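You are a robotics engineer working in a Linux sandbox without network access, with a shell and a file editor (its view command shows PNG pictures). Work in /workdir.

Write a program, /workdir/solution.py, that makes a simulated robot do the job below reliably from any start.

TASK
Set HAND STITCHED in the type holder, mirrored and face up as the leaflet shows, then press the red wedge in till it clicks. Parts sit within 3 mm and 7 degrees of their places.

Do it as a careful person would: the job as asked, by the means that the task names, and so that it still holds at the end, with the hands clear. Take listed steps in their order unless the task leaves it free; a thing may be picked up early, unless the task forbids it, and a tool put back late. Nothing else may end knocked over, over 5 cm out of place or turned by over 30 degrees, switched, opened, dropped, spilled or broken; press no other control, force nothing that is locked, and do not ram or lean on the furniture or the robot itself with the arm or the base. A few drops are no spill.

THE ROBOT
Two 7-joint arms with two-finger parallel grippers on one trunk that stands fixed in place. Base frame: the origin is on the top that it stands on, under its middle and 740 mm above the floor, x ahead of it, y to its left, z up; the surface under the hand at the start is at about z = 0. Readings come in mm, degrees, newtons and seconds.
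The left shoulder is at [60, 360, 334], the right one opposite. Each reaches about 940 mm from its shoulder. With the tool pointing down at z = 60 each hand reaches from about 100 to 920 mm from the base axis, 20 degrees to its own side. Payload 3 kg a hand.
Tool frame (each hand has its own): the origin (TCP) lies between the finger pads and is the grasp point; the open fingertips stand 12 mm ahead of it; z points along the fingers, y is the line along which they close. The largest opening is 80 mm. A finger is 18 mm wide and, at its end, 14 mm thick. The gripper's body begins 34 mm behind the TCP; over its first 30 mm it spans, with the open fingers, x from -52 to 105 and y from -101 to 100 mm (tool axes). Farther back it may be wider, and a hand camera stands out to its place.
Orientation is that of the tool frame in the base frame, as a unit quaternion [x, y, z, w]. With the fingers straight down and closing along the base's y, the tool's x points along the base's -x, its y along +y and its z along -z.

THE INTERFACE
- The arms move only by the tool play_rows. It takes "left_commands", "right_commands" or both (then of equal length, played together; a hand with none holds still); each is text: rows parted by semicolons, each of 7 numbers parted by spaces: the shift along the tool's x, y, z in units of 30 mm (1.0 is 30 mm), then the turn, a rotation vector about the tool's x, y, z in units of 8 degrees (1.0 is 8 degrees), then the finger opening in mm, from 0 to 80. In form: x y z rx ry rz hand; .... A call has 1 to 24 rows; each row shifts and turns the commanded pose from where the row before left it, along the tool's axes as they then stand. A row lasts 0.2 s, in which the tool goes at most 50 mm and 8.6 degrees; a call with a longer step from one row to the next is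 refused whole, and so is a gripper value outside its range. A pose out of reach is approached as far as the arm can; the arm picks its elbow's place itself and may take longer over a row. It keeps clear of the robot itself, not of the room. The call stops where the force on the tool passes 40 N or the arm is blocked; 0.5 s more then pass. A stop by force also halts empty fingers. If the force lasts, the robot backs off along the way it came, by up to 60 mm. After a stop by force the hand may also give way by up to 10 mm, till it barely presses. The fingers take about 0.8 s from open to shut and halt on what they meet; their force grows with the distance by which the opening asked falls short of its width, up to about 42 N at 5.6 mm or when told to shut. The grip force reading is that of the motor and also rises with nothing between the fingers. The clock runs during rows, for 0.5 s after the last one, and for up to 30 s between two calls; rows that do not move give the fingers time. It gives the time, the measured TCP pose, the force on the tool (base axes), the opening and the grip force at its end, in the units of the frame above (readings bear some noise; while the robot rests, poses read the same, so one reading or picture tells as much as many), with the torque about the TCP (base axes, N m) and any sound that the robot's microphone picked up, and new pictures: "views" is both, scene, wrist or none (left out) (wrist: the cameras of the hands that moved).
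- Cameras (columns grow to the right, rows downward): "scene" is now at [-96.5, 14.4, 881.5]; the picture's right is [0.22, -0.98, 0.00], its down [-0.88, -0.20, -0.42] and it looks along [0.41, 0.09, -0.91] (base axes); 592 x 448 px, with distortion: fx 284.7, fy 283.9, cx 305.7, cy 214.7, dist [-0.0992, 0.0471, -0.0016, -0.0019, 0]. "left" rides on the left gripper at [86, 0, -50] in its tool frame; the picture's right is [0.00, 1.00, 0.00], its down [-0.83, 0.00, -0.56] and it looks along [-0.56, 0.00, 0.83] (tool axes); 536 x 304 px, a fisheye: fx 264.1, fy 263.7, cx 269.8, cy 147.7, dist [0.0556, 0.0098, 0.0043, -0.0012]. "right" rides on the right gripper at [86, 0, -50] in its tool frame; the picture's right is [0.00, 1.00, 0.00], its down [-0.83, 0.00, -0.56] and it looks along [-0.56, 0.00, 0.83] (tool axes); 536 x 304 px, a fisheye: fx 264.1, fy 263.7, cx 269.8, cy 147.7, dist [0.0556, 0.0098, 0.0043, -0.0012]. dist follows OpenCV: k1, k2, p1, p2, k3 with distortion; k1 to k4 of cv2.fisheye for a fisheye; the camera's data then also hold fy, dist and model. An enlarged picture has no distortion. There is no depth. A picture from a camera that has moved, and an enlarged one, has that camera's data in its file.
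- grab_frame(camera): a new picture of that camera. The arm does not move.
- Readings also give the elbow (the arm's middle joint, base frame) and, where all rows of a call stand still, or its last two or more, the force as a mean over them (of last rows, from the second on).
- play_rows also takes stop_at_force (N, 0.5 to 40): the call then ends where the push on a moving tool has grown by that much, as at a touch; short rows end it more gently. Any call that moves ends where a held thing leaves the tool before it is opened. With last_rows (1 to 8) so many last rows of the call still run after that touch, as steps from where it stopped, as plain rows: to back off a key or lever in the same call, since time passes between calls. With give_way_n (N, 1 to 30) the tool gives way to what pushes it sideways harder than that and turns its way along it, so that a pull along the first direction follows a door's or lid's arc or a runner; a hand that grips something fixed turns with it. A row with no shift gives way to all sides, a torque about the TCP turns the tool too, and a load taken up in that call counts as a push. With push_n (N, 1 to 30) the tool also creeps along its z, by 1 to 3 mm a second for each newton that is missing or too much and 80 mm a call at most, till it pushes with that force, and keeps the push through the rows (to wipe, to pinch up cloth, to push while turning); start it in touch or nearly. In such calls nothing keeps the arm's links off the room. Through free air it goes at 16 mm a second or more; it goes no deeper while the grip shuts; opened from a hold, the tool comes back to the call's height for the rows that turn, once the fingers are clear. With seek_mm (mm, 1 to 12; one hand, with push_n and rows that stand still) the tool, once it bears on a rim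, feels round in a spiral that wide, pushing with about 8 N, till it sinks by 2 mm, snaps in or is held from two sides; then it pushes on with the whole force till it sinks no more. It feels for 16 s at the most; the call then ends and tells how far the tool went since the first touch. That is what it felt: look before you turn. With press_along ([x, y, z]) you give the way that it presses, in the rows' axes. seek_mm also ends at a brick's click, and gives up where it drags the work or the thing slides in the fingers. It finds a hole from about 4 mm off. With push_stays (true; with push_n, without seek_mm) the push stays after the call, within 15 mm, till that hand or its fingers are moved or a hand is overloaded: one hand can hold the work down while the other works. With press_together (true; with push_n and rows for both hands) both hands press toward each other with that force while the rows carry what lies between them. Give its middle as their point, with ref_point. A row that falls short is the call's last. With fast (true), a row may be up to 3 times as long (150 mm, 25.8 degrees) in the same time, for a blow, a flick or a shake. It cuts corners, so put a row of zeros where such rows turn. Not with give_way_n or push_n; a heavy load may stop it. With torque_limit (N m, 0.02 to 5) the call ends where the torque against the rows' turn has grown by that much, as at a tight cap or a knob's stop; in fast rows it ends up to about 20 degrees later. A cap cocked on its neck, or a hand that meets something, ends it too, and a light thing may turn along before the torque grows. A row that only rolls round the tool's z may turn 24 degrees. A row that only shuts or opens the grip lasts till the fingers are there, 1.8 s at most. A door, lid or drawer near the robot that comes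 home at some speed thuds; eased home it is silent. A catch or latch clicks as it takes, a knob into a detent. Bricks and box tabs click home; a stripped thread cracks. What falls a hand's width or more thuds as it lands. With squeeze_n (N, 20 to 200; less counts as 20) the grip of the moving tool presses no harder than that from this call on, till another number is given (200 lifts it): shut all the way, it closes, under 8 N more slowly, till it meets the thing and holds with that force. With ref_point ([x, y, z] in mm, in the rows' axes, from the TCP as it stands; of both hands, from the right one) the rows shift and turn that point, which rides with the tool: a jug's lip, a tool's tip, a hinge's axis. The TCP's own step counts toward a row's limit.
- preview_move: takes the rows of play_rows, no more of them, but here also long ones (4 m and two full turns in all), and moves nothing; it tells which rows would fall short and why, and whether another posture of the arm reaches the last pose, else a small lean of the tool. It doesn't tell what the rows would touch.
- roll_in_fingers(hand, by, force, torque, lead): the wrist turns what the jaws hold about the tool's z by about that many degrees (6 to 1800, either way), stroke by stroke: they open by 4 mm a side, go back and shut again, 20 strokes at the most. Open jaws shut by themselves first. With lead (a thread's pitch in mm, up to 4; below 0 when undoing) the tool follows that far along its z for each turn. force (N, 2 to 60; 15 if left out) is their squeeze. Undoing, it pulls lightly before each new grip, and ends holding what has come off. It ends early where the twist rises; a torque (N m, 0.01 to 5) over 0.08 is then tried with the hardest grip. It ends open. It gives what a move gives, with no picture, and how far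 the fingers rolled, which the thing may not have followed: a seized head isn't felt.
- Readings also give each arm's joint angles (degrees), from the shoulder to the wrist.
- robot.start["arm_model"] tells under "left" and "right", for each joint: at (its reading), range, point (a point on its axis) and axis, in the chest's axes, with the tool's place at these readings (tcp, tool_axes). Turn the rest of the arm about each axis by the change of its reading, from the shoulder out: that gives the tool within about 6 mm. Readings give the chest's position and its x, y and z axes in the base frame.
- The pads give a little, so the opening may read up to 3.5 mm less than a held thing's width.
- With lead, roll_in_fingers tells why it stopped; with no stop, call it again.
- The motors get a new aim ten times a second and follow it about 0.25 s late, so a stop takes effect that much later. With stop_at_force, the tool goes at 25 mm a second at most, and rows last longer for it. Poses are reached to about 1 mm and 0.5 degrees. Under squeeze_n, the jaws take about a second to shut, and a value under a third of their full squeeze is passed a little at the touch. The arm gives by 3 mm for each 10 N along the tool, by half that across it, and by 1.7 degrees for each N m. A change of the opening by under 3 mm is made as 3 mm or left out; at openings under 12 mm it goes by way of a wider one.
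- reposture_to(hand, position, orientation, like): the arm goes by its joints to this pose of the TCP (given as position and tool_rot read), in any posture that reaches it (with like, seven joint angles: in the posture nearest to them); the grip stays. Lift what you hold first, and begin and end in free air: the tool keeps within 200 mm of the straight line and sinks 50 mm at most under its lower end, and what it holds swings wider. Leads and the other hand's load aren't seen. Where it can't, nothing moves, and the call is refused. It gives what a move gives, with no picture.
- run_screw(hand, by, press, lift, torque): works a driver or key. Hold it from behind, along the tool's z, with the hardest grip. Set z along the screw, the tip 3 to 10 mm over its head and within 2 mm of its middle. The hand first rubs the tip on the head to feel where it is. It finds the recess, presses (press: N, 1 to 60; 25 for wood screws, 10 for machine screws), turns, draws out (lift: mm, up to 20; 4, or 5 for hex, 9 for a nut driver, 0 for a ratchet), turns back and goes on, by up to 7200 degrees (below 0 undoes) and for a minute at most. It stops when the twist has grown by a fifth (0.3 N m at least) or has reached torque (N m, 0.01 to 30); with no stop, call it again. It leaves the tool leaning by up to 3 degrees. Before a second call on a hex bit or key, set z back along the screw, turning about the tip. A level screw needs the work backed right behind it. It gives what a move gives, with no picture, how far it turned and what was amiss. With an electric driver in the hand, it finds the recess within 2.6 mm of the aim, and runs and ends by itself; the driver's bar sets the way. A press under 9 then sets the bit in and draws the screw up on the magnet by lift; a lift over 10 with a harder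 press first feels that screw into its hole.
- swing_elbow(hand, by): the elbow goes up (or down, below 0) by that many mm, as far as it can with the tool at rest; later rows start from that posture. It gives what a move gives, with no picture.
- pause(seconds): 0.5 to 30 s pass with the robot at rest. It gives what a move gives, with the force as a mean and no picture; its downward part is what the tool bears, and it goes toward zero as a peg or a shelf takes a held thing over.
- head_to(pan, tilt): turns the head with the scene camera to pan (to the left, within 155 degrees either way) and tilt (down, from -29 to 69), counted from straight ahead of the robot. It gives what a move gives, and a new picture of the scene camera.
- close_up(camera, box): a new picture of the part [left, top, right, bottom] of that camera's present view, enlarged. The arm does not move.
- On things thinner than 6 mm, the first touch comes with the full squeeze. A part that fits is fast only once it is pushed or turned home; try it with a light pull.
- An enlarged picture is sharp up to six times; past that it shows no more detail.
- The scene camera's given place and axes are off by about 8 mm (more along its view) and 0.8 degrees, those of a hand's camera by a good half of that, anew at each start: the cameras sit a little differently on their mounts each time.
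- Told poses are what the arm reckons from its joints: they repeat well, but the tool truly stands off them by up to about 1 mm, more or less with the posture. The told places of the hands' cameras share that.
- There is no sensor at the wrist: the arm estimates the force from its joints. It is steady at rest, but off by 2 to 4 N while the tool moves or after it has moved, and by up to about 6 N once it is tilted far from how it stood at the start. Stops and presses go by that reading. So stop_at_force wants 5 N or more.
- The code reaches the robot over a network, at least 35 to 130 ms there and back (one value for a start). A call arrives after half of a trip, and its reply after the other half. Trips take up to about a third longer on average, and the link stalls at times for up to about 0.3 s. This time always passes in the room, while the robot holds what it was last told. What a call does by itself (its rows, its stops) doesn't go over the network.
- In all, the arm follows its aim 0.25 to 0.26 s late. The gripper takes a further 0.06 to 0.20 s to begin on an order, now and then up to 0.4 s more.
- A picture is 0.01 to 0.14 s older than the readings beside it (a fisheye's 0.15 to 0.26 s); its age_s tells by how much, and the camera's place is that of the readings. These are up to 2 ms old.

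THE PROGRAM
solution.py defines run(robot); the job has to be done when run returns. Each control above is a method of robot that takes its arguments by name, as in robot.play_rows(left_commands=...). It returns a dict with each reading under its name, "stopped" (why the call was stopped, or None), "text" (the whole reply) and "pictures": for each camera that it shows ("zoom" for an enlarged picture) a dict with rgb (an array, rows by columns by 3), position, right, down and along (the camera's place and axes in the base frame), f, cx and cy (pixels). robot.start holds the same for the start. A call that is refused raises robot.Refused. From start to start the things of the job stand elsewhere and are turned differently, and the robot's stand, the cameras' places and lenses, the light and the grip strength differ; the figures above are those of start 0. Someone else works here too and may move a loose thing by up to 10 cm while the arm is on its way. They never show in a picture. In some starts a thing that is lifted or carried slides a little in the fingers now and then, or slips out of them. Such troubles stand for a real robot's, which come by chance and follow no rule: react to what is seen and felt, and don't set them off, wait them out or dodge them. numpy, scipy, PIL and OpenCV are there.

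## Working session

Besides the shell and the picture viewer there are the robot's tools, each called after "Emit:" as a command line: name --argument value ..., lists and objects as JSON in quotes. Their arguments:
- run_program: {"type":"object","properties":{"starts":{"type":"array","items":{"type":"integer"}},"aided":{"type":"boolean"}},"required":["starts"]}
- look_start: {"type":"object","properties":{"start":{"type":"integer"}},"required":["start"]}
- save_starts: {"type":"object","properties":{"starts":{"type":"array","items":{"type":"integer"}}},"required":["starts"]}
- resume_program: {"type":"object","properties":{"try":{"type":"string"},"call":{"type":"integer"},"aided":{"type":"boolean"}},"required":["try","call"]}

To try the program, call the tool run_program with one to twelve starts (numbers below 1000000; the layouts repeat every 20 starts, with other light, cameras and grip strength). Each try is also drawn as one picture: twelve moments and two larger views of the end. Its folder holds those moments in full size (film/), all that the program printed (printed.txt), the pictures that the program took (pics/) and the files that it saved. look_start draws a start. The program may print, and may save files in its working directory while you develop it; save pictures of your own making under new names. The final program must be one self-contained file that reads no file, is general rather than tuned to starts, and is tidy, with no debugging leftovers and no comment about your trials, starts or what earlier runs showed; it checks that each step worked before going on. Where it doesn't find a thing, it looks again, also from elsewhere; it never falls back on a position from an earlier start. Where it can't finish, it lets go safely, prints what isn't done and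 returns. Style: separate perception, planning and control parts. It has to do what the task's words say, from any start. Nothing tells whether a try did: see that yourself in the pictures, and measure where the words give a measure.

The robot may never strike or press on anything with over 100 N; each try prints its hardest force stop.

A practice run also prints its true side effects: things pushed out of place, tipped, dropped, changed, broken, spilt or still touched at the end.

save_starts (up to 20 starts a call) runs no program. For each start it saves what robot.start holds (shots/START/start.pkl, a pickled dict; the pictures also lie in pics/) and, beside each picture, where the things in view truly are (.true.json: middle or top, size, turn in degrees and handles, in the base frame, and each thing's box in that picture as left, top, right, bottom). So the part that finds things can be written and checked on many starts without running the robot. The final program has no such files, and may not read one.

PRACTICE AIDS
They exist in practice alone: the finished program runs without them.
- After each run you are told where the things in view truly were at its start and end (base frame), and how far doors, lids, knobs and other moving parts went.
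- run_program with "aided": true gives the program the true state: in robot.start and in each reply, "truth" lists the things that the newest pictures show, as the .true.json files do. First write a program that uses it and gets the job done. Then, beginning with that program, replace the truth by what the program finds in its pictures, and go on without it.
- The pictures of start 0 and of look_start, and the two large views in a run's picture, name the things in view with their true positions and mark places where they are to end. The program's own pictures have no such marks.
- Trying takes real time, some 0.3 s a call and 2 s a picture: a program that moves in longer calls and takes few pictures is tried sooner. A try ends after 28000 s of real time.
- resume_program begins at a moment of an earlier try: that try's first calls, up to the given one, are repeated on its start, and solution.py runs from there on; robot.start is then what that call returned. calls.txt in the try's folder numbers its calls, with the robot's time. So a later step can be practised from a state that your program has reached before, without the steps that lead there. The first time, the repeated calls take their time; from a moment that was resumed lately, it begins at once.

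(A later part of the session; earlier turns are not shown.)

```bash
cd /workdir && cat src/38_bench.py src/40_arm.py src/60_control.py
```

```text
# ======================================================================================
# Planning: what is known, and what the arms can reach
# ======================================================================================


@dataclass
class Bench:
    """What is known to be on the table. The first count pieces of the line are set."""

    holder: np.ndarray
    trays: list
    clutter: np.ndarray
    loose: list = field(default_factory=list)
    count: int = 0

    @property
    def row(self):
        return [line_piece(index).carried_by(self.holder) for index in range(self.count)]

    def level_at(self, point):
        """The height of what a piece would rest on there, or None on clutter."""
        if within(self.holder, point, *PLATE[:2]):
            return PLATE[2]
        if any(within(tray, point, TRAY_HALF, TRAY_HALF) for tray in self.trays):
            return TRAY_FLOOR
        cell = np.clip(np.round((point - TABLE[0, 0])[:2] / CELL).astype(int), 0, np.array(self.clutter.shape) - 1)
        return None if self.clutter[tuple(cell)] > 0 else 0.0

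    def boxes(self, without=None):
        """Everything that may hide a piece from view."""
        return holder_boxes(self.holder) + [piece.box for piece in self.row + self.loose if piece is not without]

    def is_free(self, points):
        """Whether a further piece could have its middle at these points."""
        free = points[..., 2] > np.where(within(self.holder, points, *PLATE[:2]), PLATE[2], 0.0) + 2.0
        for piece in self.row + self.loose:
            free &= (np.abs(apply(inverse(piece.pose), points)) > piece.shape.half + 2.5).any(-1)
        return free

    def is_plain(self, piece):
        """Whether one view is enough for a piece: it is clearly seen to stand, and not on any step."""
        if piece.match < 0.65 or not piece.upright or within(self.holder, piece.place, PLATE[0] + 6, PLATE[1] + 6):
            return False
        inside = [within(tray, piece.place, TRAY_HALF - 12, TRAY_HALF - 12) for tray in self.trays]
        near = [within(tray, piece.place, TRAY_HALF + 8, TRAY_HALF + 8) for tray in self.trays]
        return inside == near

    def candidates(self, kind):
        """The loose pieces of that kind, or else those that may turn out to be."""
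        known = [piece for piece in self.loose if piece.kind == kind]
        unread = [piece for piece in self.loose if piece.shape.metal == "brass" and not piece.upright]
        return known or (unread if SHAPES[kind].metal == "brass" else [])

    def missing(self):
        """The metals of those pieces, still to be set, that have not been seen."""
        lack = Counter(LINE[self.count:]) - Counter(piece.kind for piece in self.loose)
        metals = Counter(SHAPES[kind].metal for kind in lack.elements())
        return set(metals - Counter(piece.shape.metal for piece in self.loose if piece.kind == UNREAD))


def box_surface(low, high, spacing):
    axes = [np.linspace(first, last, int(np.ceil((last - first) / spacing)) + 1) for first, last in zip(low, high)]
    points = grid(*axes).reshape(-1, 3)
    return points[((points == low) | (points == high)).any(1)]


# The gripper's body, its rear box, the camera and the wrist, in the tool's frame.
HAND_BOXES = (
    ((-22, -104, -56), (22, 104, -33)), ((-34, -104, -105), (34, 104, -56)), ((-56, -55, -88), (-22, 55, -46)),
    ((66, -24, -64), (97, 24, -47)), ((30, -24, -105), (112, 24, -63)), ((-48, -48, -250), (48, 48, -105)),
)


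@lru_cache(maxsize=None)
def hand_points(opening):
    """Points all over the hand, in the tool's frame."""
    fingers = [apply(frame, box_surface(low, high, 4.0 if high[2] > 0 else 7.0))
               for frame, low, high in finger_boxes(np.eye(4), opening)]
    return np.vstack(fingers + [box_surface(low, high, 11.0 if high[2] > -100 else 30.0) for low, high in HAND_BOXES])


class Terrain:
    """Height maps of the table in 1 mm cells: of the work itself, and of the roughly known rest."""

    CORNER, SIZE = np.array([-30.0, -620.0]), (780, 1400)
    ROOM = ((20.0, -515.0), (690.0, 760.0))  # the hands keep within this

    def __init__(self, bench, bases, without=None):
        heights = np.zeros(self.SIZE, np.float32)
        solids = [apply(tray, rectangle(half, half, top)) for tray in bench.trays
                  for half, top in ((TRAY_HALF + 1, TRAY_RIM), (TRAY_HALF - 6, TRAY_FLOOR))]
        solids += [apply(bench.holder, rectangle(*part)) for part in (PLATE, RIM_OUTSIDE)]
        solids += [piece.corners for piece in bench.row + bench.loose if piece is not without]
        for corners in solids:
            outline = cv2.convexHull(np.int32((corners[:, :2] - self.CORNER)[:, ::-1] * 16))
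            cv2.fillConvexPoly(heights, outline, float(corners[:, 2].max()), shift=4)
        self.near, self.wide = self.grown(heights, 1), self.grown(heights, 4)
        rough = np.full(self.SIZE, 900.0, np.float32)
        low, high = self.cells(np.array(self.ROOM)).T
        rough[low[0]:high[0], low[1]:high[1]] = 0.0
        clutter = np.kron(self.grown(bench.clutter, 2), np.ones((int(CELL),) * 2, np.float32))
        x, y = self.cells(TABLE[0, 0] - CELL / 2)
        part = rough[x:x + clutter.shape[0], y:y + clutter.shape[1]]
        np.maximum(part, clutter, out=part)
        for base in bases:
            cv2.circle(rough, self.cells(base)[::-1].tolist(), 97, 480.0, -1)
        self.rough = np.where(rough > 0, rough, -100.0)

    @staticmethod
    def grown(heights, cells):
        return cv2.dilate(heights, cv2.getStructuringElement(cv2.MORPH_ELLIPSE, (2 * cells + 1,) * 2))

    def cells(self, points):
        cells = np.clip(np.round(points[..., :2] - self.CORNER).astype(int), 0, np.array(self.SIZE) - 1)
        return np.moveaxis(cells, -1, 0)

    def clearances(self, tools, points):
        """For each tool pose, how high the points stay over the three maps: near, wide and rough."""
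        tools = np.array(tools)
        placed = points @ tools[:, :3, :3].transpose(0, 2, 1) + tools[:, None, :3, 3]
        cells = tuple(self.cells(placed))
        return [(placed[..., 2] - heights[cells]).min(1) for heights in (self.near, self.wide, self.rough)]


class ArmModel:
    """Forward and inverse kinematics of one arm, for many poses at a time."""

    REST = np.array([0.0, 15.0, 0.0, 110.0, 0.0, 60.0, -45.0])
    STIFFNESS = np.array([0.1, 0.3, 1.5, 0.3, 0.6, 0.3, 0.1]) / 90.0**2
    ELBOW_LIMITS = (-450.0, -402.0)  # the least y of the upper arm's end and of the elbow joint
    SEEDS = ((0, 20, 0, 120, 0), (-50, -20, 70, 160, 50), (50, -20, -70, 160, -50))

    def __init__(self, start, hand):
        model = start["arm_model"][hand]
        chest = pose(start["chest position"], np.array(start["chest axes"]).T)
        self.at = np.array(model["at"])
        self.limits = np.array(model["range"])
        self.points = apply(chest, model["point"])
        self.axes = unit(np.array(model["axis"]) @ chest[:3, :3].T)
        tool_axes = Rotation.from_matrix(np.array(model["tool_axes"]).T).as_matrix()
        self.tool = chest @ pose(model["tcp"], tool_axes)
        self.shoulder = self.points[0]
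        self.sense = np.sign(self.axes[0, 2])

    def forward(self, joints):
        """The tool poses, and each joint's point and axis."""
        frames = np.tile(np.eye(4), (len(joints), 1, 1))
        points, axes = [], []
        for point, axis, angles in zip(self.points, self.axes, (joints - self.at).T):
            points.append(frames[:, :3, :3] @ point + frames[:, :3, 3])
            axes.append(frames[:, :3, :3] @ axis)
            link = np.tile(np.eye(4), (len(joints), 1, 1))
            link[:, :3, :3] = Rotation.from_rotvec(np.outer(angles, axis), degrees=True).as_matrix()
            link[:, :3, 3] = point - link[:, :3, :3] @ point
            frames = frames @ link
        return frames @ self.tool, np.stack(points, 1), np.stack(axes, 1)

    def strain(self, joints):
        """How awkward each posture is, and the gradient of that."""
        low = 6.0 * np.exp((self.limits[:, 0] - joints) / 7.0)
        high = 6.0 * np.exp((joints - self.limits[:, 1]) / 7.0)
        stretch = np.zeros_like(joints)
        stretch[:, 3] = np.exp((42.0 - joints[:, 3]) / 7.0)
        bend = joints - self.REST
        value = (low + high + stretch + self.STIFFNESS * bend**2).sum(1)
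        return value, (high - low - stretch) / 7.0 + 2.0 * self.STIFFNESS * bend

    def refine(self, joints, targets, rounds=45):
        for index in range(rounds):
            tools, points, axes = self.forward(joints)
            spin = Rotation.from_matrix(targets[:, :3, :3] @ tools[:, :3, :3].transpose(0, 2, 1))
            error = np.hstack([(targets - tools)[:, :3, 3] / 300.0, spin.as_rotvec()])
            swing = np.cross(axes, tools[:, None, :3, 3] - points) / 300.0
            jacobian = np.concatenate([swing, axes], 2).transpose(0, 2, 1)
            gram = jacobian @ jacobian.transpose(0, 2, 1) + 1e-3 * np.eye(6)
            ease = -np.clip(2.5 * self.strain(joints)[1], -0.1, 0.1) * (index < rounds - 10)
            rest = error - (jacobian @ ease[..., None])[..., 0]
            step = ease + (jacobian.transpose(0, 2, 1) @ np.linalg.solve(gram, rest[..., None]))[..., 0]
            step /= np.maximum(1.0, np.abs(step).max(1, keepdims=True) / 0.3)
            joints = np.clip(joints + np.degrees(step), *self.limits.T)
        return joints, np.linalg.norm(error, axis=1) < 0.004

    def solve(self, targets):
        """The easiest posture for each pose and its strain, which is infinite out of reach."""
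        targets = np.array(targets)
        away = targets[:, :2, 3] - self.shoulder[:2]
        bearing = np.degrees(np.arctan2(away[:, 1], away[:, 0]))
        yaws = np.array([heading(target) for target in targets])
        roll = wrap(self.sense * (bearing - yaws), self.limits[6].mean())
        seeds = []
        for seed in self.SEEDS:
            joints = np.tile([*seed, 40.0, 0.0], (len(targets), 1))
            joints[:, 0] += self.sense * bearing
            joints[:, 6] = roll
            seeds.append(joints)
        joints, reached = self.refine(np.vstack(seeds), np.tile(targets, (len(seeds), 1, 1)))
        strain = self.strain(joints)[0] + np.exp(-self.elbow_room(joints) / 6.0)
        strain = np.where(reached, strain, np.inf).reshape(len(seeds), -1)
        best, index = strain.argmin(0), np.arange(len(targets))
        return joints.reshape(len(seeds), -1, 7)[best, index], strain[best, index]

    def elbow_room(self, joints):
        """How much farther the elbow may go toward the wall on the robot's right."""
        return (self.forward(joints)[1][:, 2:4, 1] - self.ELBOW_LIMITS).min(1)

    def aloft(self, tool, height):
        """The tool raised to at least that height, and so far from the shoulder that the elbow stays ahead."""
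        away = tool[:2, 3] - self.shoulder[:2]
        return shift(*unit(away) * max(0.0, 380.0 - np.linalg.norm(away))) @ at_height(tool, max(tool[2, 3], height))

    def lowest_joint(self, joints):
        """How high the lowest of the elbow and wrist joints is."""
        return self.forward(np.atleast_2d(joints))[1][:, 2:6, 2].min(1)

    def sweep(self, here, roll, path, step):
        """Poses in steps from here through the path; the tool yaws the way that its roll allows."""
        poses = []
        for goal in path:
            bearings = [np.arctan2(*(end[:2, 3] - self.shoulder[:2])[::-1]) for end in (here, goal)]
            swept = np.degrees(bearings[1] - bearings[0])
            yaw = wrap(heading(goal) - heading(here))
            if abs(yaw) + abs(swept) > 20.0:
                yaw = wrap(yaw, swept - self.sense * (self.limits[6].mean() - roll))
            roll += self.sense * (swept - yaw)
            tilt = difference(turn(z=yaw) @ here, goal)[3:]
            travel = goal[:3, 3] - here[:3, 3]
            count = int(np.ceil(max(np.linalg.norm(travel) / step, np.hypot(yaw, np.linalg.norm(tilt)) / 8.0) - 1e-6))
            for part in np.arange(1, count + 1) / max(count, 1):
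                turned = turn(z=yaw * part) @ here @ turn(*tilt * part)
                poses.append(pose(here[:3, 3] + travel * part, turned[:3, :3]))
            here = goal
        return poses


# ======================================================================================
# Control
# ======================================================================================

ROW_UNITS = (30.0, 30.0, 30.0, 8.0, 8.0, 8.0)
LOFT = 200.0  # from this height up, the arms go by their joints


class Trouble(Exception):
    """A step did not go as planned, so the table has to be looked over again."""


class Hand:
    """One arm with its gripper and camera."""

    def __init__(self, robot, name):
        self.robot, self.name = robot, name
        self.model = ArmModel(robot.start, name)
        self.mount = NOMINAL_MOUNT
        self.held = None  # the piece between the fingers, in the tool's frame
        self.heard = ""
        self.parked = False
        self.read(robot.start)
        self.aim, self.opening = self.tool, 80
        self.lens = View(robot.start["pictures"][name], self.tool, self.opening)

    def read(self, reply):
        axes = Rotation.from_quat(reply[f"{self.name}_tool_rot"]).as_matrix()
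        self.tool = pose(reply[f"{self.name}_position"], axes)
        self.joints = np.array(reply[f"{self.name}_joint angles"])
        self.gap = reply[f"{self.name}_finger_gap"]
        self.force = np.array(reply[f"{self.name}_contact_force"])
        self.heard += str(reply.get("heard") or "")
        return reply

    def move(self, *path, step=45.0, settle=1, **guards):
        """Follows the path; returns why it was stopped, or None."""
        poses = self.model.sweep(self.aim, self.joints[6], path, step)
        poses += (poses[-1:] or [self.aim]) * settle
        self.parked = False
        for first in range(0, len(poses), 24):
            part = [self.aim] + poses[first:first + 24]
            rows = [(*difference(here, there) / ROW_UNITS, self.opening) for here, there in zip(part, part[1:])]
            text = ";".join(" ".join(f"{number:.5f}" for number in row) for row in rows)
            stopped = self.read(self.robot.play_rows(**{f"{self.name}_commands": text}, **guards))["stopped"]
            self.aim = self.tool if stopped else part[-1]
            if self.held and self.gap < width_in(self.held) - 4.0:
                self.held = None
                raise Trouble("a piece slipped out of the fingers")
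            if stopped:
                return stopped
        return None

    def travel(self, *path, step=45.0):
        """Moves through free air, and makes sure that the tool arrives."""
        for _ in range(3):
            stopped = self.move(*path, step=step)
            if stopped:
                raise Trouble(f"the {self.name} arm was stopped: {stopped}")
            error = difference(self.aim, self.tool)
            if np.abs(error).max() < 1.5:
                self.aim = nudged(self.aim, 0.3 * error)
                return
            self.aim, path = self.tool, path[-1:]
        raise Trouble(f"the {self.name} arm falls short")

    def grip(self, opening):
        """Opens or shuts the fingers and waits for them."""
        self.opening = opening
        self.move(settle=4)

    def raise_elbow(self):
        """Brings up an elbow that has drifted aside, as it might swing right out on a long way."""
        if abs(self.joints[2]) > 40.0:
            with suppress(self.robot.Refused):
                self.read(self.robot.swing_elbow(hand=self.name, by=200.0))

    def swing_to(self, goal):
        """Goes by the joints to a high pose, in its easiest posture; returns whether that was possible."""
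        (easiest,), _ = self.model.solve([goal])
        room = self.model.elbow_room(np.linspace(self.joints, easiest, 20))
        if room.min() < min(room[0], 0.0) - 2.0:
            return False
        try:
            reply = self.robot.reposture_to(hand=self.name, position=goal[:3, 3].tolist(), like=easiest.tolist(),
                                            orientation=Rotation.from_matrix(goal[:3, :3]).as_quat().tolist())
        except self.robot.Refused:
            return False
        arrived = not self.read(reply)["stopped"] and np.abs(difference(goal, self.tool)).max() < 5.0
        self.aim, self.parked = goal if arrived else self.tool, False
        return arrived

    def park(self):
        """Rises to a resting pose in front of the shoulder, out of the other arm's way."""
        if self.parked:
            return
        x, _, z = self.aim[:3, 3]
        raised = self.model.aloft(self.aim, 330.0 if x > 470.0 else LOFT)
        if raised[2, 3] > z + 10.0:
            self.move(at_height(self.aim, max(z, 120.0)), raised)
        rest = tool_pose((390.0, self.model.shoulder[1], 560.0), 0.0)
        if not self.swing_to(rest):
            self.move(tool_pose((380.0, 0.0, raised[2, 3]), heading(raised)))
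            if not self.swing_to(rest):
                raise Trouble(f"the {self.name} arm cannot get back to its rest")
        self.parked = True

    def look(self, box=None):
        if box is None:
            picture = self.robot.grab_frame(camera=self.name)["pictures"][self.name]
        else:
            picture = self.robot.close_up(camera=self.name, box=[int(edge) for edge in box])["pictures"]["zoom"]
        axes = np.array([picture["right"], picture["down"], picture["along"]]).T @ CAMERA_AXES.T
        tool = pose(self.tool[:3, 3], Rotation.from_matrix(axes).as_matrix())
        return View(picture, tool, self.gap, self.mount)

    def look_at(self, point, width):
        """A close-up of about that width round a point."""
        whole = self.lens.placed(self.tool, self.mount)
        side = min(width * whole.focal[0] / np.linalg.norm(point - whole.camera[:3, 3]), whole.size[1])
        centre = np.clip(whole.project(point), side / 2, whole.size - side / 2)
        return self.look([*(centre - side / 2), *(centre + side / 2)])
```

```bash
cd /workdir && cat src/45_planner.py; cat dev/trace.py dev/sum.sh dev/ld.py dev/t_glare.py dev/sub.py dev/show.py dev/final.py
```

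```text
# ======================================================================================
# Planning: views, grips and routes
# ======================================================================================

GRIP_HEIGHT = 23.0  # of the TCP over the foot of a standing piece, which keeps the fingers over the rim
FINGERTIP = 12.0  # how far ahead of the TCP the fingers end
PAD_DEPTH = 7.0  # how far ahead of the TCP the pads hold it
FINGER_ROOM = 9.0  # the fingers open by this much more than a piece's width
HOVER = 48.0  # the height over a grip from which the hand looks at it
LEANS = (-35.0, 50.0)  # how far the hand can lean with its fingers at the table
TUMBLES = ((45.0, LEANS[0]), (-30.0, LEANS[1]))  # the leans at which a piece is taken up and put down


def looking_at(point, yaw, lean, distance):
    """The tool pose whose camera has that point in its middle."""
    tool = tool_pose((0, 0, 0), yaw, lean)
    return shift(*(point - apply(tool @ NOMINAL_MOUNT, [0, 0, distance]))) @ tool


def width_in(held):
    return float(np.ptp(held.corners[:, 1]))


def in_fingers(tool, piece):
    """The piece in the tool's frame, once the pads have squared and centred it."""
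    held = piece.seen_from(tool)
    axis = held.pose[:3, np.abs(held.pose[1, :3]).argmax()]
    spin = Rotation.align_vectors([[0.0, np.sign(axis[1]), 0.0]], [axis])[0].as_matrix()
    pads = shift(z=PAD_DEPTH)
    held = held.carried_by(pads @ pose(axes=spin) @ inverse(pads))
    return held.moved(shift(y=-held.place[1]))


def opening_for(tool, piece):
    return round(width_in(in_fingers(tool, piece)) + FINGER_ROOM)


def release_pose(held, goal):
    """The tool pose that brings a held piece to its goal, or just over it if the fingers reach lower."""
    tool = goal.pose @ inverse(held.pose)
    fingers = apply(tool, hand_points(round(width_in(held) + FINGER_ROOM)))[:, 2].min()
    return shift(z=max(0.0, goal.foot + 1.6 - fingers)) @ tool


def pitch_of(piece):
    """By how much a piece is turned about y from resting flat."""
    x, _, z = piece.pose[:3, np.abs(piece.pose[2, :3]).argmax()]
    return float(np.degrees(np.arctan(x / z)))


def closings(piece):
    """The tool's yaws and rolls at which the fingers close square on two faces of a piece."""
    axes = np.vstack([piece.pose[:3, :3].T, -piece.pose[:3, :3].T])
    return [np.degrees([np.arctan2(-x, y), -np.arcsin(z)]) for x, y, z in axes if abs(z) < 0.75]


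def level_yaws(piece):
    """The tool's four yaws at which the fingers close square on a resting piece."""
    axis = piece.pose[:3, np.abs(piece.pose[2, :3]).argmin()]
    return np.degrees(np.arctan2(axis[1], axis[0])) + np.arange(0.0, 360.0, 90.0)


@dataclass
class Carry:
    """One piece taken up at one tool pose and put down at another; sets: into the line."""

    cost: float
    hand: str
    piece: Piece
    pick: np.ndarray
    put: np.ndarray
    sets: bool = False

    @property
    def outcome(self):
        return in_fingers(self.pick, self.piece).carried_by(self.put)


def cost_of(carry):
    return carry.cost


class Planner:
    """Chooses hands and poses. A cost under about 1 is easy; an infinite one is impossible."""

    def __init__(self, arms):
        self.arms = arms
        self.bench = None
        self.failures = []  # (hand, tool pose) at which something went wrong
        self.setbacks = 0  # since the last progress; the more there are, the more the choices vary
        self.dice = np.random.default_rng(0)

    def terrain(self, without=None):
        return Terrain(self.bench, [arm.shoulder for arm in self.arms.values()], without)

    def costs(self, hand, tools, opening, terrain):
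        """The cost of each pose: the arm's strain and how near the hand comes to other things."""
        near, wide, rough = terrain.clearances(tools, hand_points(opening))
        costs = np.where((near > 1.0) & (rough > -3.0), (wide < 1.5) + np.exp((3.0 - rough.clip(-3.0)) / 3.0), np.inf)
        free = np.flatnonzero(np.isfinite(costs))
        if len(free):
            joints, strain = self.arms[hand].solve([tools[index] for index in free])
            costs[free] += strain + np.exp((150.0 - self.arms[hand].lowest_joint(joints)) / 15.0)
        for name, failed in self.failures:
            if name == hand:
                costs += [2.0 * (np.abs(difference(failed, tool)) < 20.0).all() for tool in tools]
        variation = self.dice.uniform(0.0, 0.4 * max(self.setbacks - 1, 0), len(costs))
        return np.where(costs < 8.0, costs + variation, np.inf)

    def best_of(self, tools, extra, opening, busy):
        """The hand and the pose among these that cost least, or None."""
        terrain, options = self.terrain(), []
        for hand in HANDS:
            costs = self.costs(hand, tools, opening, terrain) + extra
            options.append((costs.min() + 0.4 * (hand != busy), hand, tools[costs.argmin()]))
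        cost, hand, tool = min(options, key=lambda option: option[0])
        return (hand, tool) if np.isfinite(cost) else None

    def view(self, point, distance, busy, leans, tried):
        """The hand and the tool pose for a look at a point, from another side than the yaws tried; or None."""
        angles = list(product(range(0, 360, 15), leans))
        tools = [looking_at(point, yaw, lean, distance) for yaw, lean in angles]
        extra = [0.02 * (leans[0] - lean) + sum(max(0.0, 5.0 - abs(wrap(yaw - other)) / 16) for other in tried)
                 for yaw, lean in angles]
        return self.best_of(tools, extra, 80, busy)

    def press(self, busy):
        """The hand and the tool pose at which shut fingers are just over the wedge's knob, or None."""
        wedge = self.bench.row[-1]
        point = (*wedge.place[:2], wedge.corners[:, 2].max() + FINGERTIP + 3.0)
        return self.best_of([tool_pose(point, yaw) for yaw in level_yaws(wedge)], 0.0, 0, busy)

    def settings(self, piece):
        """The ways to carry a standing piece straight into its place in the line.

        The fingers are wider than the piece, so they take it off its middle, clear of its neighbour.
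        """
        goal = line_piece(self.bench.count).carried_by(self.bench.holder)
        aside = 9.7 - piece.shape.half[0] if self.bench.count else 0.0
        grips = [tool_pose((aside, 0, GRIP_HEIGHT - piece.shape.half[2]), yaw) for yaw in (0.0, 180.0)]
        pairs = [(twin @ grip, goal.pose @ grip) for twin in piece.twins() for grip in grips]
        opening, terrain = round(piece.shape.size[1] + FINGER_ROOM), self.terrain(piece)
        options = []
        for hand in HANDS:
            picks = self.costs(hand, [pick for pick, _ in pairs], opening, terrain)
            puts = self.costs(hand, [shift(5.0 * goal.pose[0, 0], 5.0 * goal.pose[1, 0], 1.0) @ put
                                     for _, put in pairs], opening, terrain)
            options += [Carry(cost, hand, piece, *pair, True) for cost, pair in zip(picks + puts, pairs)]
        return options

    def free_spots(self, piece, terrain):
        """Points with room round them, as near to the piece as that allows, and a cost for each."""
        spots = grid(np.arange(230.0, 421.0, 20.0), np.arange(-300.0, 401.0, 20.0), [0.0]).reshape(-1, 3)
        cells = tuple(terrain.cells(spots))
        spots[:, 2] = terrain.near[cells]
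        taken = (terrain.near > TRAY_FLOOR) | (terrain.rough > 0)
        room = cv2.distanceTransform(np.uint8(~taken), cv2.DIST_L2, 5)[cells]
        costs = np.clip(1 - room / 60.0, 0, 1) + np.linalg.norm(spots - piece.place, axis=1) / 600
        costs[room <= 25.0] = np.inf
        chosen = []
        while len(chosen) < 12 and np.isfinite(costs.min()):
            chosen.append((costs.min(), spots[costs.argmin()]))
            costs[np.linalg.norm(spots - chosen[-1][1], axis=1) < 35.0] = np.inf
        return chosen

    def put_downs(self, piece, grips):
        """The ways to take a piece up and put it down elsewhere; a grip is (cost, tool pose, later lean)."""
        terrain, options = self.terrain(piece), []
        spots = self.free_spots(piece, terrain)
        for hand in HANDS:
            usable = []
            for opening in {opening_for(pick, piece) for _, pick, _ in grips}:
                alike = [grip for grip in grips if opening_for(grip[1], piece) == opening]
                costs = self.costs(hand, [pick for _, pick, _ in alike], opening, terrain)
                usable += [(cost + grip[0], *grip[1:], opening) for cost, grip in zip(costs, alike) if cost < np.inf]
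            for cost, pick, lean, opening in sorted(usable, key=lambda grip: grip[0])[:2] if spots else ():
                held, puts, extra = in_fingers(pick, piece), [], []
                lean = np.clip(lean - pitch_of(held.carried_by(tool_pose((0, 0, 0), 0.0, lean))), *LEANS)
                for yaw in range(-180, 180, 30):
                    there = held.carried_by(tool_pose((0, 0, 0), heading(pick) + yaw, lean))
                    tool = release_pose(held, there)
                    puts += [shift(*spot - [*there.place[:2], there.foot]) @ tool for _, spot in spots]
                    extra += [cost + spot_cost + abs(yaw) / 900.0 + tool[2, 3] / 2 for spot_cost, _ in spots]
                costs = self.costs(hand, puts, opening, terrain) + extra
                options += [Carry(total, hand, piece, pick, put) for total, put in zip(costs, puts)]
        return options

    def tumbles(self, piece):
        """The ways to turn a piece by about a right angle, toward standing, between two leans of the hand."""
        grips, top = [], piece.corners[:, 2].max()
        for yaw in level_yaws(piece):
            ahead = turn(z=yaw)[:3, 0]
            for lean, later in TUMBLES:
                down = -np.sign(lean) * ahead
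                if down @ piece.pose[:3, 2] < -0.5 or piece.pose[2, 2] < -0.5:
                    end = ((piece.corners - piece.place) @ down).max()
                    point = piece.place + down * (end - min(22.0, 2 * end + 6.0))
                    grips.append((0.0, tool_pose((*point[:2], max(piece.foot + 17.5, top - 2.0)), yaw, lean), later))
        return self.put_downs(piece, grips)

    def transfers(self, piece):
        """The ways to move a piece to a free spot; in a tight spot the hand is tilted, or takes it higher up."""
        top, terrain, grips = piece.corners[:, 2].max(), self.terrain(piece), []
        pads = (*piece.place[:2], piece.foot + np.clip(top - piece.foot - PAD_DEPTH, 7.5, 15.0))
        for yaw, square in closings(piece):
            tilts = [tilt for tilt in product((0, 25), range(-30, 31, 6), (0, -5, 5)) if abs(tilt[1] - square) < 22.0]
            tools = [tool_pose(pads, yaw, lean) @ turn(x=roll) @ shift(aside, 0, -PAD_DEPTH)
                     for lean, roll, aside in tilts]
            opening = opening_for(tool_pose(pads, yaw) @ turn(x=square), piece)
            rises = np.maximum(1.1 - terrain.clearances(tools, hand_points(opening))[0], 0.0) if tools else []
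            for tool, rise, (lean, roll, aside) in zip(tools, rises, tilts):
                if pads[2] + rise < top + 1.5:
                    on_face = abs(piece.pose[:3, 2] @ tool[:3, 1])
                    cost = lean / 40 + ((roll - square) / 15) ** 2 + abs(aside) / 10 + rise / 4 + on_face
                    grips.append((cost, shift(z=rise) @ tool, lean))
        return self.put_downs(piece, grips)

    def advances(self, piece):
        options = self.settings(piece) if piece.upright else self.tumbles(piece) if piece.flat else []
        return sorted((carry for carry in options if np.isfinite(carry.cost)), key=cost_of)

    def detour(self, piece):
        """The best transfer after which the piece can be advanced, or None."""
        options = []
        for carry in sorted(self.transfers(piece), key=cost_of)[:40:4]:
            if np.isfinite(carry.cost) and len(options) < 3:
                before = piece.pose
                piece.pose = carry.outcome.pose
                options += [replace(carry, cost=carry.cost + then.cost + 1.0) for then in self.advances(piece)[:1]]
                piece.pose = before
        return min(options, key=cost_of, default=None)

    def ways(self, pieces):
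        options = [carry for piece in pieces for carry in self.advances(piece)[:4]]
        if min(map(cost_of, options), default=np.inf) > 3.0:
            options += filter(None, map(self.detour, pieces))
        return options

    def clearings(self, pieces):
        """The ways to move a neighbour off that hinders one of the pieces. Spare types are left alone."""
        options, loose = [], self.bench.loose
        for other in loose:
            near = [piece for piece in pieces if 0 < np.linalg.norm(piece.place - other.place) < 60.0]
            move = near and other.kind in LINE and min(self.transfers(other), key=cost_of, default=None)
            if move and np.isfinite(move.cost):
                self.bench.loose = [piece for piece in loose if piece is not other]
                options += [replace(move, cost=move.cost + then.cost + 1.0) for then in self.ways(near)]
                self.bench.loose = loose
        return options

    def next_carry(self, busy):
        """The best step toward setting the next piece of the line, or None. What fell on the holder goes first."""
        strays = [piece for piece in self.bench.loose if within(self.bench.holder, piece.place, *PLATE[:2])]
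        options = [carry for piece in strays for carry in self.transfers(piece) if np.isfinite(carry.cost)]
        if not options:
            pieces = self.bench.candidates(LINE[self.bench.count])
            options = self.ways(pieces)
            if min(map(cost_of, options), default=np.inf) > 6.0:
                options += self.clearings(pieces)
        return min(options, key=lambda carry: carry.cost + 0.3 * (carry.hand != busy), default=None)

    def route(self, hand, start, roll, goal, opening, held=None):
        """Poses that lead to the goal over everything, as low as that can be done."""
        terrain, points = self.terrain(), hand_points(opening)
        if held:
            points = np.vstack([points, apply(held.pose, box_surface(*held.box[1:], 4.0))])
        _, wide, rough = terrain.clearances([start, goal], points)
        margins = min(6.0, wide.min()), min(10.0, rough.min())
        alike = np.linalg.norm(difference(start, goal)[3:]) < 40.0
        options = []
        for height in (0.0, 90.0, 120.0, 160.0, 220.0, 300.0):
            first, last = (at_height(end, max(end[2, 3], height)) for end in (start, goal))
            ways = [[] if alike else [upright(first), upright(last)]]
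            for side in (0.5, 0.2, 0.8):
                y, z = (first + side * (last - first))[1:3, 3]
                near, far = (pose((320.0, y, z), end[:3, :3]) for end in (start, goal))
                ways.append([near, upright(near), upright(far), far])
            for way in ways:
                path = [first, *way, last, goal]
                _, wide, rough = terrain.clearances(self.arms[hand].sweep(start, roll, path, 15.0) + [goal], points)
                lack = max(margins[0] - wide.min(), margins[1] - rough.min())
                if lack < 0.5:
                    return path
                options.append((lack + height / 100.0, path))
        return min(options, key=lambda option: option[0])[1]




# ---------------- dev tracing (not part of the solution) ----------------
import pickle, time as _time, traceback as _tb
np.set_printoptions(precision=1, suppress=True, linewidth=220)
_OUT = open('out.txt', 'w'); _LOG = []; _T = [0.0]; _CALL=[0]; _TRUTH=[None]; _NPIC=[0]
def P(*a): print(f'{_T[0]:6.1f} #{_CALL[0]}', *a, file=_OUT, flush=True)
def _s(x):
    if isinstance(x, Piece): return f"<{x.kind} {x.place} h{heading(x.pose):.1f} z{x.pose[2,:3]*10} m{x.match:.2f}>"
    if isinstance(x, np.ndarray) and x.shape == (4, 4): return f"[{x[:3,3]} h{heading(x):.1f} l{np.degrees(np.arcsin(np.clip(x[2,0],-1,1))):.1f}]"
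    if isinstance(x, View): return f"v{getattr(x,'n','?')}"
    if isinstance(x, Carry): return f"Carry({x.cost:.2f} {x.hand} {_s(x.piece)} {_s(x.pick)} -> {_s(x.put)} {x.sets})"
    if isinstance(x, (list, tuple)): return '(' + ', '.join(map(_s, x)) + ')'
    if isinstance(x, (float, np.floating)): return f"{x:.2f}"
    if isinstance(x, Hand): return x.name
    return str(x)
def _freeze(x):
    if isinstance(x, View): return ('V', x.n, x.tool, x.mount)
    if isinstance(x, Piece): return ('P', x.kind, x.pose.copy(), x.match)
    if isinstance(x, list): return [_freeze(y) for y in x]
    if isinstance(x, tuple): return ('T', [_freeze(y) for y in x])
    if isinstance(x, Bench): return ('B', x.holder.copy(), x.trays, x.clutter.astype(np.float16), [_freeze(p) for p in x.loose], x.count)
    if callable(x): return None
    return x
_VIEWS=[]; _DEPTH=[0]
def _wrap(name, show=lambda a: ''):
    f = globals()[name]
    def g(*a):
        _DEPTH[0]+=1; t=_time.process_time()
        try: r = f(*a)
        finally: _DEPTH[0]-=1
        if not _DEPTH[0]:
            _LOG.append((name, [_freeze(x) for x in a], _freeze(r)))
            P('  ', name, _s(a[0]), show(a), '=>', _s(r), f'({_time.process_time()-t:.1f}s)')
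        return r
    globals()[name] = g
for _n, _sh in (('fit_mount', lambda a: ''), ('spot_holder', lambda a: ''), ('spot_trays', lambda a: ''), ('fit_holder', lambda a: _s(a[1])), ('find_pieces', lambda a: ''), ('locate', lambda a: f'{a[1]} {a[2]}'),
                ('find_again', lambda a: _s(a[1])), ('fit_held', lambda a: _s(a[1])), ('find_set', lambda a: f'{a[2]} nominal {line_piece(a[2]).place[0]:.1f}')):
    _wrap(_n, _sh)
_look = Hand.look
def _l(self, box=None):
    v = _look(self, box); v.n = len(_VIEWS); _VIEWS.append({k: x for k, x in v.__dict__.items()}); _VIEWS[-1]['hand']=self.name; _VIEWS[-1]['truth']=_TRUTH[0]; return v
Hand.look = _l
_move = Hand.move
def _m(self, *path, **k):
    r='exc'
    try: r = _move(self, *path, **k); return r
    finally:
        e = difference(path[-1], self.tool) if path else np.zeros(6)
        P('    move', self.name, _s(path[-1]) if path else '', len(path), k.get('stop_at_force', ''), 'err', e, 'F', self.force, 'gap', self.gap, 'q', np.round(self.joints).astype(int), r or '', self.heard)
Hand.move = _m
_next = Planner.next_carry
def _n(self, *a):
    t=_time.process_time(); r = _next(self, *a); P('PLAN', self.bench.count, _s(r), f'({_time.process_time()-t:.1f}s)'); return r
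Planner.next_carry = _n
def _ti(self, *a): Exception.__init__(self, *a); P('TROUBLE', *a)
Trouble.__init__ = _ti
class _Robot:
    def __init__(s, r): s._r = r; s.start = r.start; s.Refused = r.Refused
    def __getattr__(s, n):
        def f(**k):
            r = getattr(s._r, n)(**k); _T[0] = r.get('t', _T[0]); _CALL[0]+=1; _TRUTH[0]=r.get('truth')
            if n not in('play_rows','close_up','grab_frame'): P('   ', n, r['stopped'], np.round(r[k.get('hand','left')+'_joint angles']))
            return r
        return f
_run = run
def run(robot):
    try: _run(_Robot(robot))
    except BaseException: P(_tb.format_exc()); raise
    finally:
        P('END')
        for v in _VIEWS: v['rgb']=cv2.imencode('.png',v['rgb'])[1]
        pickle.dump((_LOG, _VIEWS), open('log.pkl', 'wb'))
#!/bin/sh
# summary of runs: plans (short), troubles, stops
for d in /workdir/runs/$1*; do echo "== $d $(cat $d/printed.txt | tail -1)"; grep -E "${2:-TROUBLE|stopped|Error|PLAN.*False|None \(.*s\)$}" $d/out.txt | sed -E 's/z\[[^]]*\]//g; s/err \[[^]]*\]//; s/  +/ /g; s/stopped in row/STOP/; s/the force on the tool changed.*/guard/' | cut -c1-${3:-200}; done
import glob,pickle,sys,time
for f in sorted(glob.glob('/workdir/src/*.py')):
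    exec(compile(open(f).read(),f,'exec'))
sys.path.insert(0,'/workdir')
from mont import mont
np.set_printoptions(precision=2,suppress=True,linewidth=200)
def mkview(d):
    v=View.__new__(View); v.__dict__.update(d); return v
def load(path):
    log,T=pickle.load(open(path,'rb'))
    return [(t,h,mkview(d)) for t,h,d in log],T
def bgr(v): return np.ascontiguousarray(v.rgb[...,::-1])
def survey(s): return load(glob.glob(f'/workdir/runs/01[12]_start{s}/log.pkl')[0])
def ortho(v,x0,x1,y0,y1,z,res):
    X,Y=np.meshgrid(np.arange(x1,x0,-res),np.arange(y1,y0,-res),indexing='ij')
    px=v.project(np.stack([X,Y,X*0+z],-1)).astype(np.float32)
    return cv2.remap(bgr(v),px[...,0],px[...,1],cv2.INTER_CUBIC)
def calibrated(s):
    import os
    f=f'/tmp/cal{s}.pkl'; L,T=survey(s)
    if not os.path.exists(f): pickle.dump({hh:fit_mount([v for tg,h,v in L if tg=='f80' and h==hh]) for hh in HANDS},open(f,'wb'))
    M=pickle.load(open(f,'rb'))
    for tg,h,v in L: v.mount=M[h]
    return L,T
DEBUG=False
def draw(v,pieces,img=None):
    i=bgr(v).copy() if img is None else img
    for p in pieces:
        pts,_=shown_edges(v,p,())
        for x,y in v.project(apply(p.pose,pts)): cv2.circle(i,(int(x*4),int(y*4)),3,(0,255,0),-1,cv2.LINE_AA,2)
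        x,y=v.project(p.place); cv2.putText(i,f"{p.kind}{'' if p.upright else ' L' if p.pose[2,2]>-.5 else ' D'} {p.match:.2f}",(int(x)+10,int(y)-25),0,.55,(255,255,0),2)
    return i
def runlog(path):
    L,V=pickle.load(open(sorted(glob.glob(f'/workdir/runs/{path}*/log.pkl'),key=len)[0],'rb'))
    vs=[]
    for d in V:
        d=dict(d); d['rgb']=cv2.imdecode(d['rgb'],-1); vs.append(mkview(d))
    def thaw(x):
        if isinstance(x,tuple) and x and isinstance(x[0],str):
            if x[0]=='V': return vs[x[1]].placed(x[2],x[3])
            if x[0]=='P': return Piece(*x[1:])
            if x[0]=='B': return Bench(x[1],x[2],x[3].astype(np.float32),thaw(x[4]),x[5])
            if x[0]=='T' and len(x)==2: return tuple(thaw(y) for y in x[1])
        if isinstance(x,list): return [thaw(y) for y in x]
        return x
    return [(n,thaw(a),thaw(r)) for n,a,r in L],vs
def sheet(imgs,cols,out='/workdir/v.png',scale=1):
    h=max(i.shape[0] for i in imgs); w=max(i.shape[1] for i in imgs); rows=-(-len(imgs)//cols)
    S=np.zeros((rows*h,cols*w,3),np.uint8)
    for k,i in enumerate(imgs): S[k//cols*h:k//cols*h+i.shape[0],k%cols*w:k%cols*w+i.shape[1]]=i
    cv2.imwrite(out,cv2.resize(S,None,fx=scale,fy=scale,interpolation=cv2.INTER_AREA) if scale!=1 else S)
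def label(i,t): cv2.putText(i,str(t),(5,20),0,.6,(0,0,255),2); return i
exec(open('/workdir/dev/ld.py').read())
import os
f='/tmp/glare.pkl'
if not os.path.exists(f):
    D=[]
    for r in sorted(glob.glob('/workdir/runs/019*')+glob.glob('/workdir/runs/022*')):
        r=r.split('/')[-1]; L,V=runlog(r)
        for n,a,res in L:
            if n=='find_set' and LINE[a[2]] in STROKES:
                v,h,i=a; p=line_piece(i).carried_by(h)
                def patch(p): return sample(v.tones,v.project(apply(p.pose,square_map(15.0,PIXEL)+UP*(p.shape.half[2]+.7*RELIEF))))
                D.append((r,v.n,p.kind,res is not None,patch(p)))
    pickle.dump(D,open(f,'wb'))
D=pickle.load(open(f,'rb')); print(len(D),sum(d[3] for d in D))
def bank(letter,order):
    loc=square_map(10.,PIXEL)[...,:2]; mask=(np.abs(loc)<SHAPES[letter].half[:2]-FACE_MARGIN).all(-1).ravel()
    val=sample(cv2.GaussianBlur(glyph(letter),(0,0),5),loc*10+120).ravel()*mask
    x,y=loc.reshape(-1,2).T/7
    B=np.array([mask*t for t in [x*0+1,x,y,y*y,x*x,x*y][:order]]).T; Q=np.linalg.qr(B)[0]
    val=val-Q@(Q.T@val); return unit(val),mask*1.,Q
def score(P,letter,order,B={}):
    if (letter,order) not in B: B[letter,order]=bank(letter,order)
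    pat,mask,Q=B[letter,order]
    s=cv2.GaussianBlur(P[...,1],(0,0),.6)[:,6:-6]; w=np.lib.stride_tricks.sliding_window_view(s-s.mean(),(41,41)).reshape(-1,41*41)
    sp=w**2@mask-((w@Q)**2).sum(1); return (w@pat/np.sqrt(sp+EPS)).max()
def hp(P,letter,sig,B={}):
    def high(a): return a-cv2.GaussianBlur(a,(0,0),sig/PIXEL)
    if (letter,sig) not in B:
        loc=square_map(10.,PIXEL)[...,:2]; mask=(np.abs(loc)<SHAPES[letter].half[:2]-FACE_MARGIN).all(-1).ravel()
        val=high(sample(cv2.GaussianBlur(glyph(letter),(0,0),5),loc*10+120)).ravel(); B[letter,sig]=unit(mask*(val-val[mask].mean())),mask*1.
    pat,mask=B[letter,sig]
    s=high(cv2.GaussianBlur(P[...,1],(0,0),.6))[:,6:-6]; w=np.lib.stride_tricks.sliding_window_view(s,(41,41)).reshape(-1,41*41)
    return (w@pat/np.sqrt(w**2@mask-(w@mask)**2/mask.sum()+EPS)).max()
D=[d for k,d in enumerate(D) if not d[3] or k%4==0]
for name,fn,arg,EPS in (('o1',score,1,.2),('o4',score,4,.2),('o6',score,6,.2),('o6',score,6,.05),('hp1.5',hp,1.5,.03),('hp2.5',hp,2.5,.05)):
    t=np.array([fn(d[4],d[2],arg) for d in D]); ok=np.array([d[3] for d in D])
    wrong=np.array([max(fn(d[4],l,arg) for l in 'ACDEHNST' if l!=d[2]) for d in D[::5]])
    print(name,EPS,'ok',np.percentile(t[ok],[0,2,10,50]),'wrong',np.percentile(wrong,[50,90,100]),'\n   failed',np.sort(t[~ok]))
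def sub(p,a,b):
    p='/workdir/src/'+p; s=open(p).read(); assert s.count(a)==1,(p,a,s.count(a)); open(p,'w').write(s.replace(a,b))
def between(p,a,b,new):
    p='/workdir/src/'+p; s=open(p).read(); assert s.count(a)==1,(p,a,s.count(a)); i=s.index(a); j=s.index(b,i+1) if b else len(s); open(p,'w').write(s[:i]+new+s[j:])
# python dev/show.py cols scale run:n,n run:n ...
exec(open('/workdir/dev/ld.py').read())
ims=[]
for arg in sys.argv[3:]:
    run,ns=arg.split(':'); L,V=runlog(run)
    for n in map(int,ns.split(',')): ims.append(label(bgr(V[n]),f'{run[4:]} v{n}'))
sheet(ims,int(sys.argv[1]),scale=float(sys.argv[2]))
# python dev/final.py RUN... : the last two views of each try, straightened to the holder
exec(open('/workdir/dev/t_set.py').read().split("if __name__")[0])
ims=[]
for run in runs(sys.argv[1:]):
    L,V=runlog(run); n,a,r=[c for c in L if c[0]=='fit_holder' and len(c[1][0])==2][-1]
    pts=grid(np.arange(24,-24,-.25),np.arange(-130,130,.25),[38.])[:,:,0][...,[1,0,2]]
    w=apply(r[0],pts); half=pts.shape[1]//2
    ims.append(label(np.hstack([sample(bgr(v),v.project(w[:,s])) for v,s in zip(a[0],(slice(half),slice(half,None)))]),run[4:]))
sheet(ims,2 if len(ims)>4 else 1,scale=.75 if len(ims)>4 else 1)
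```

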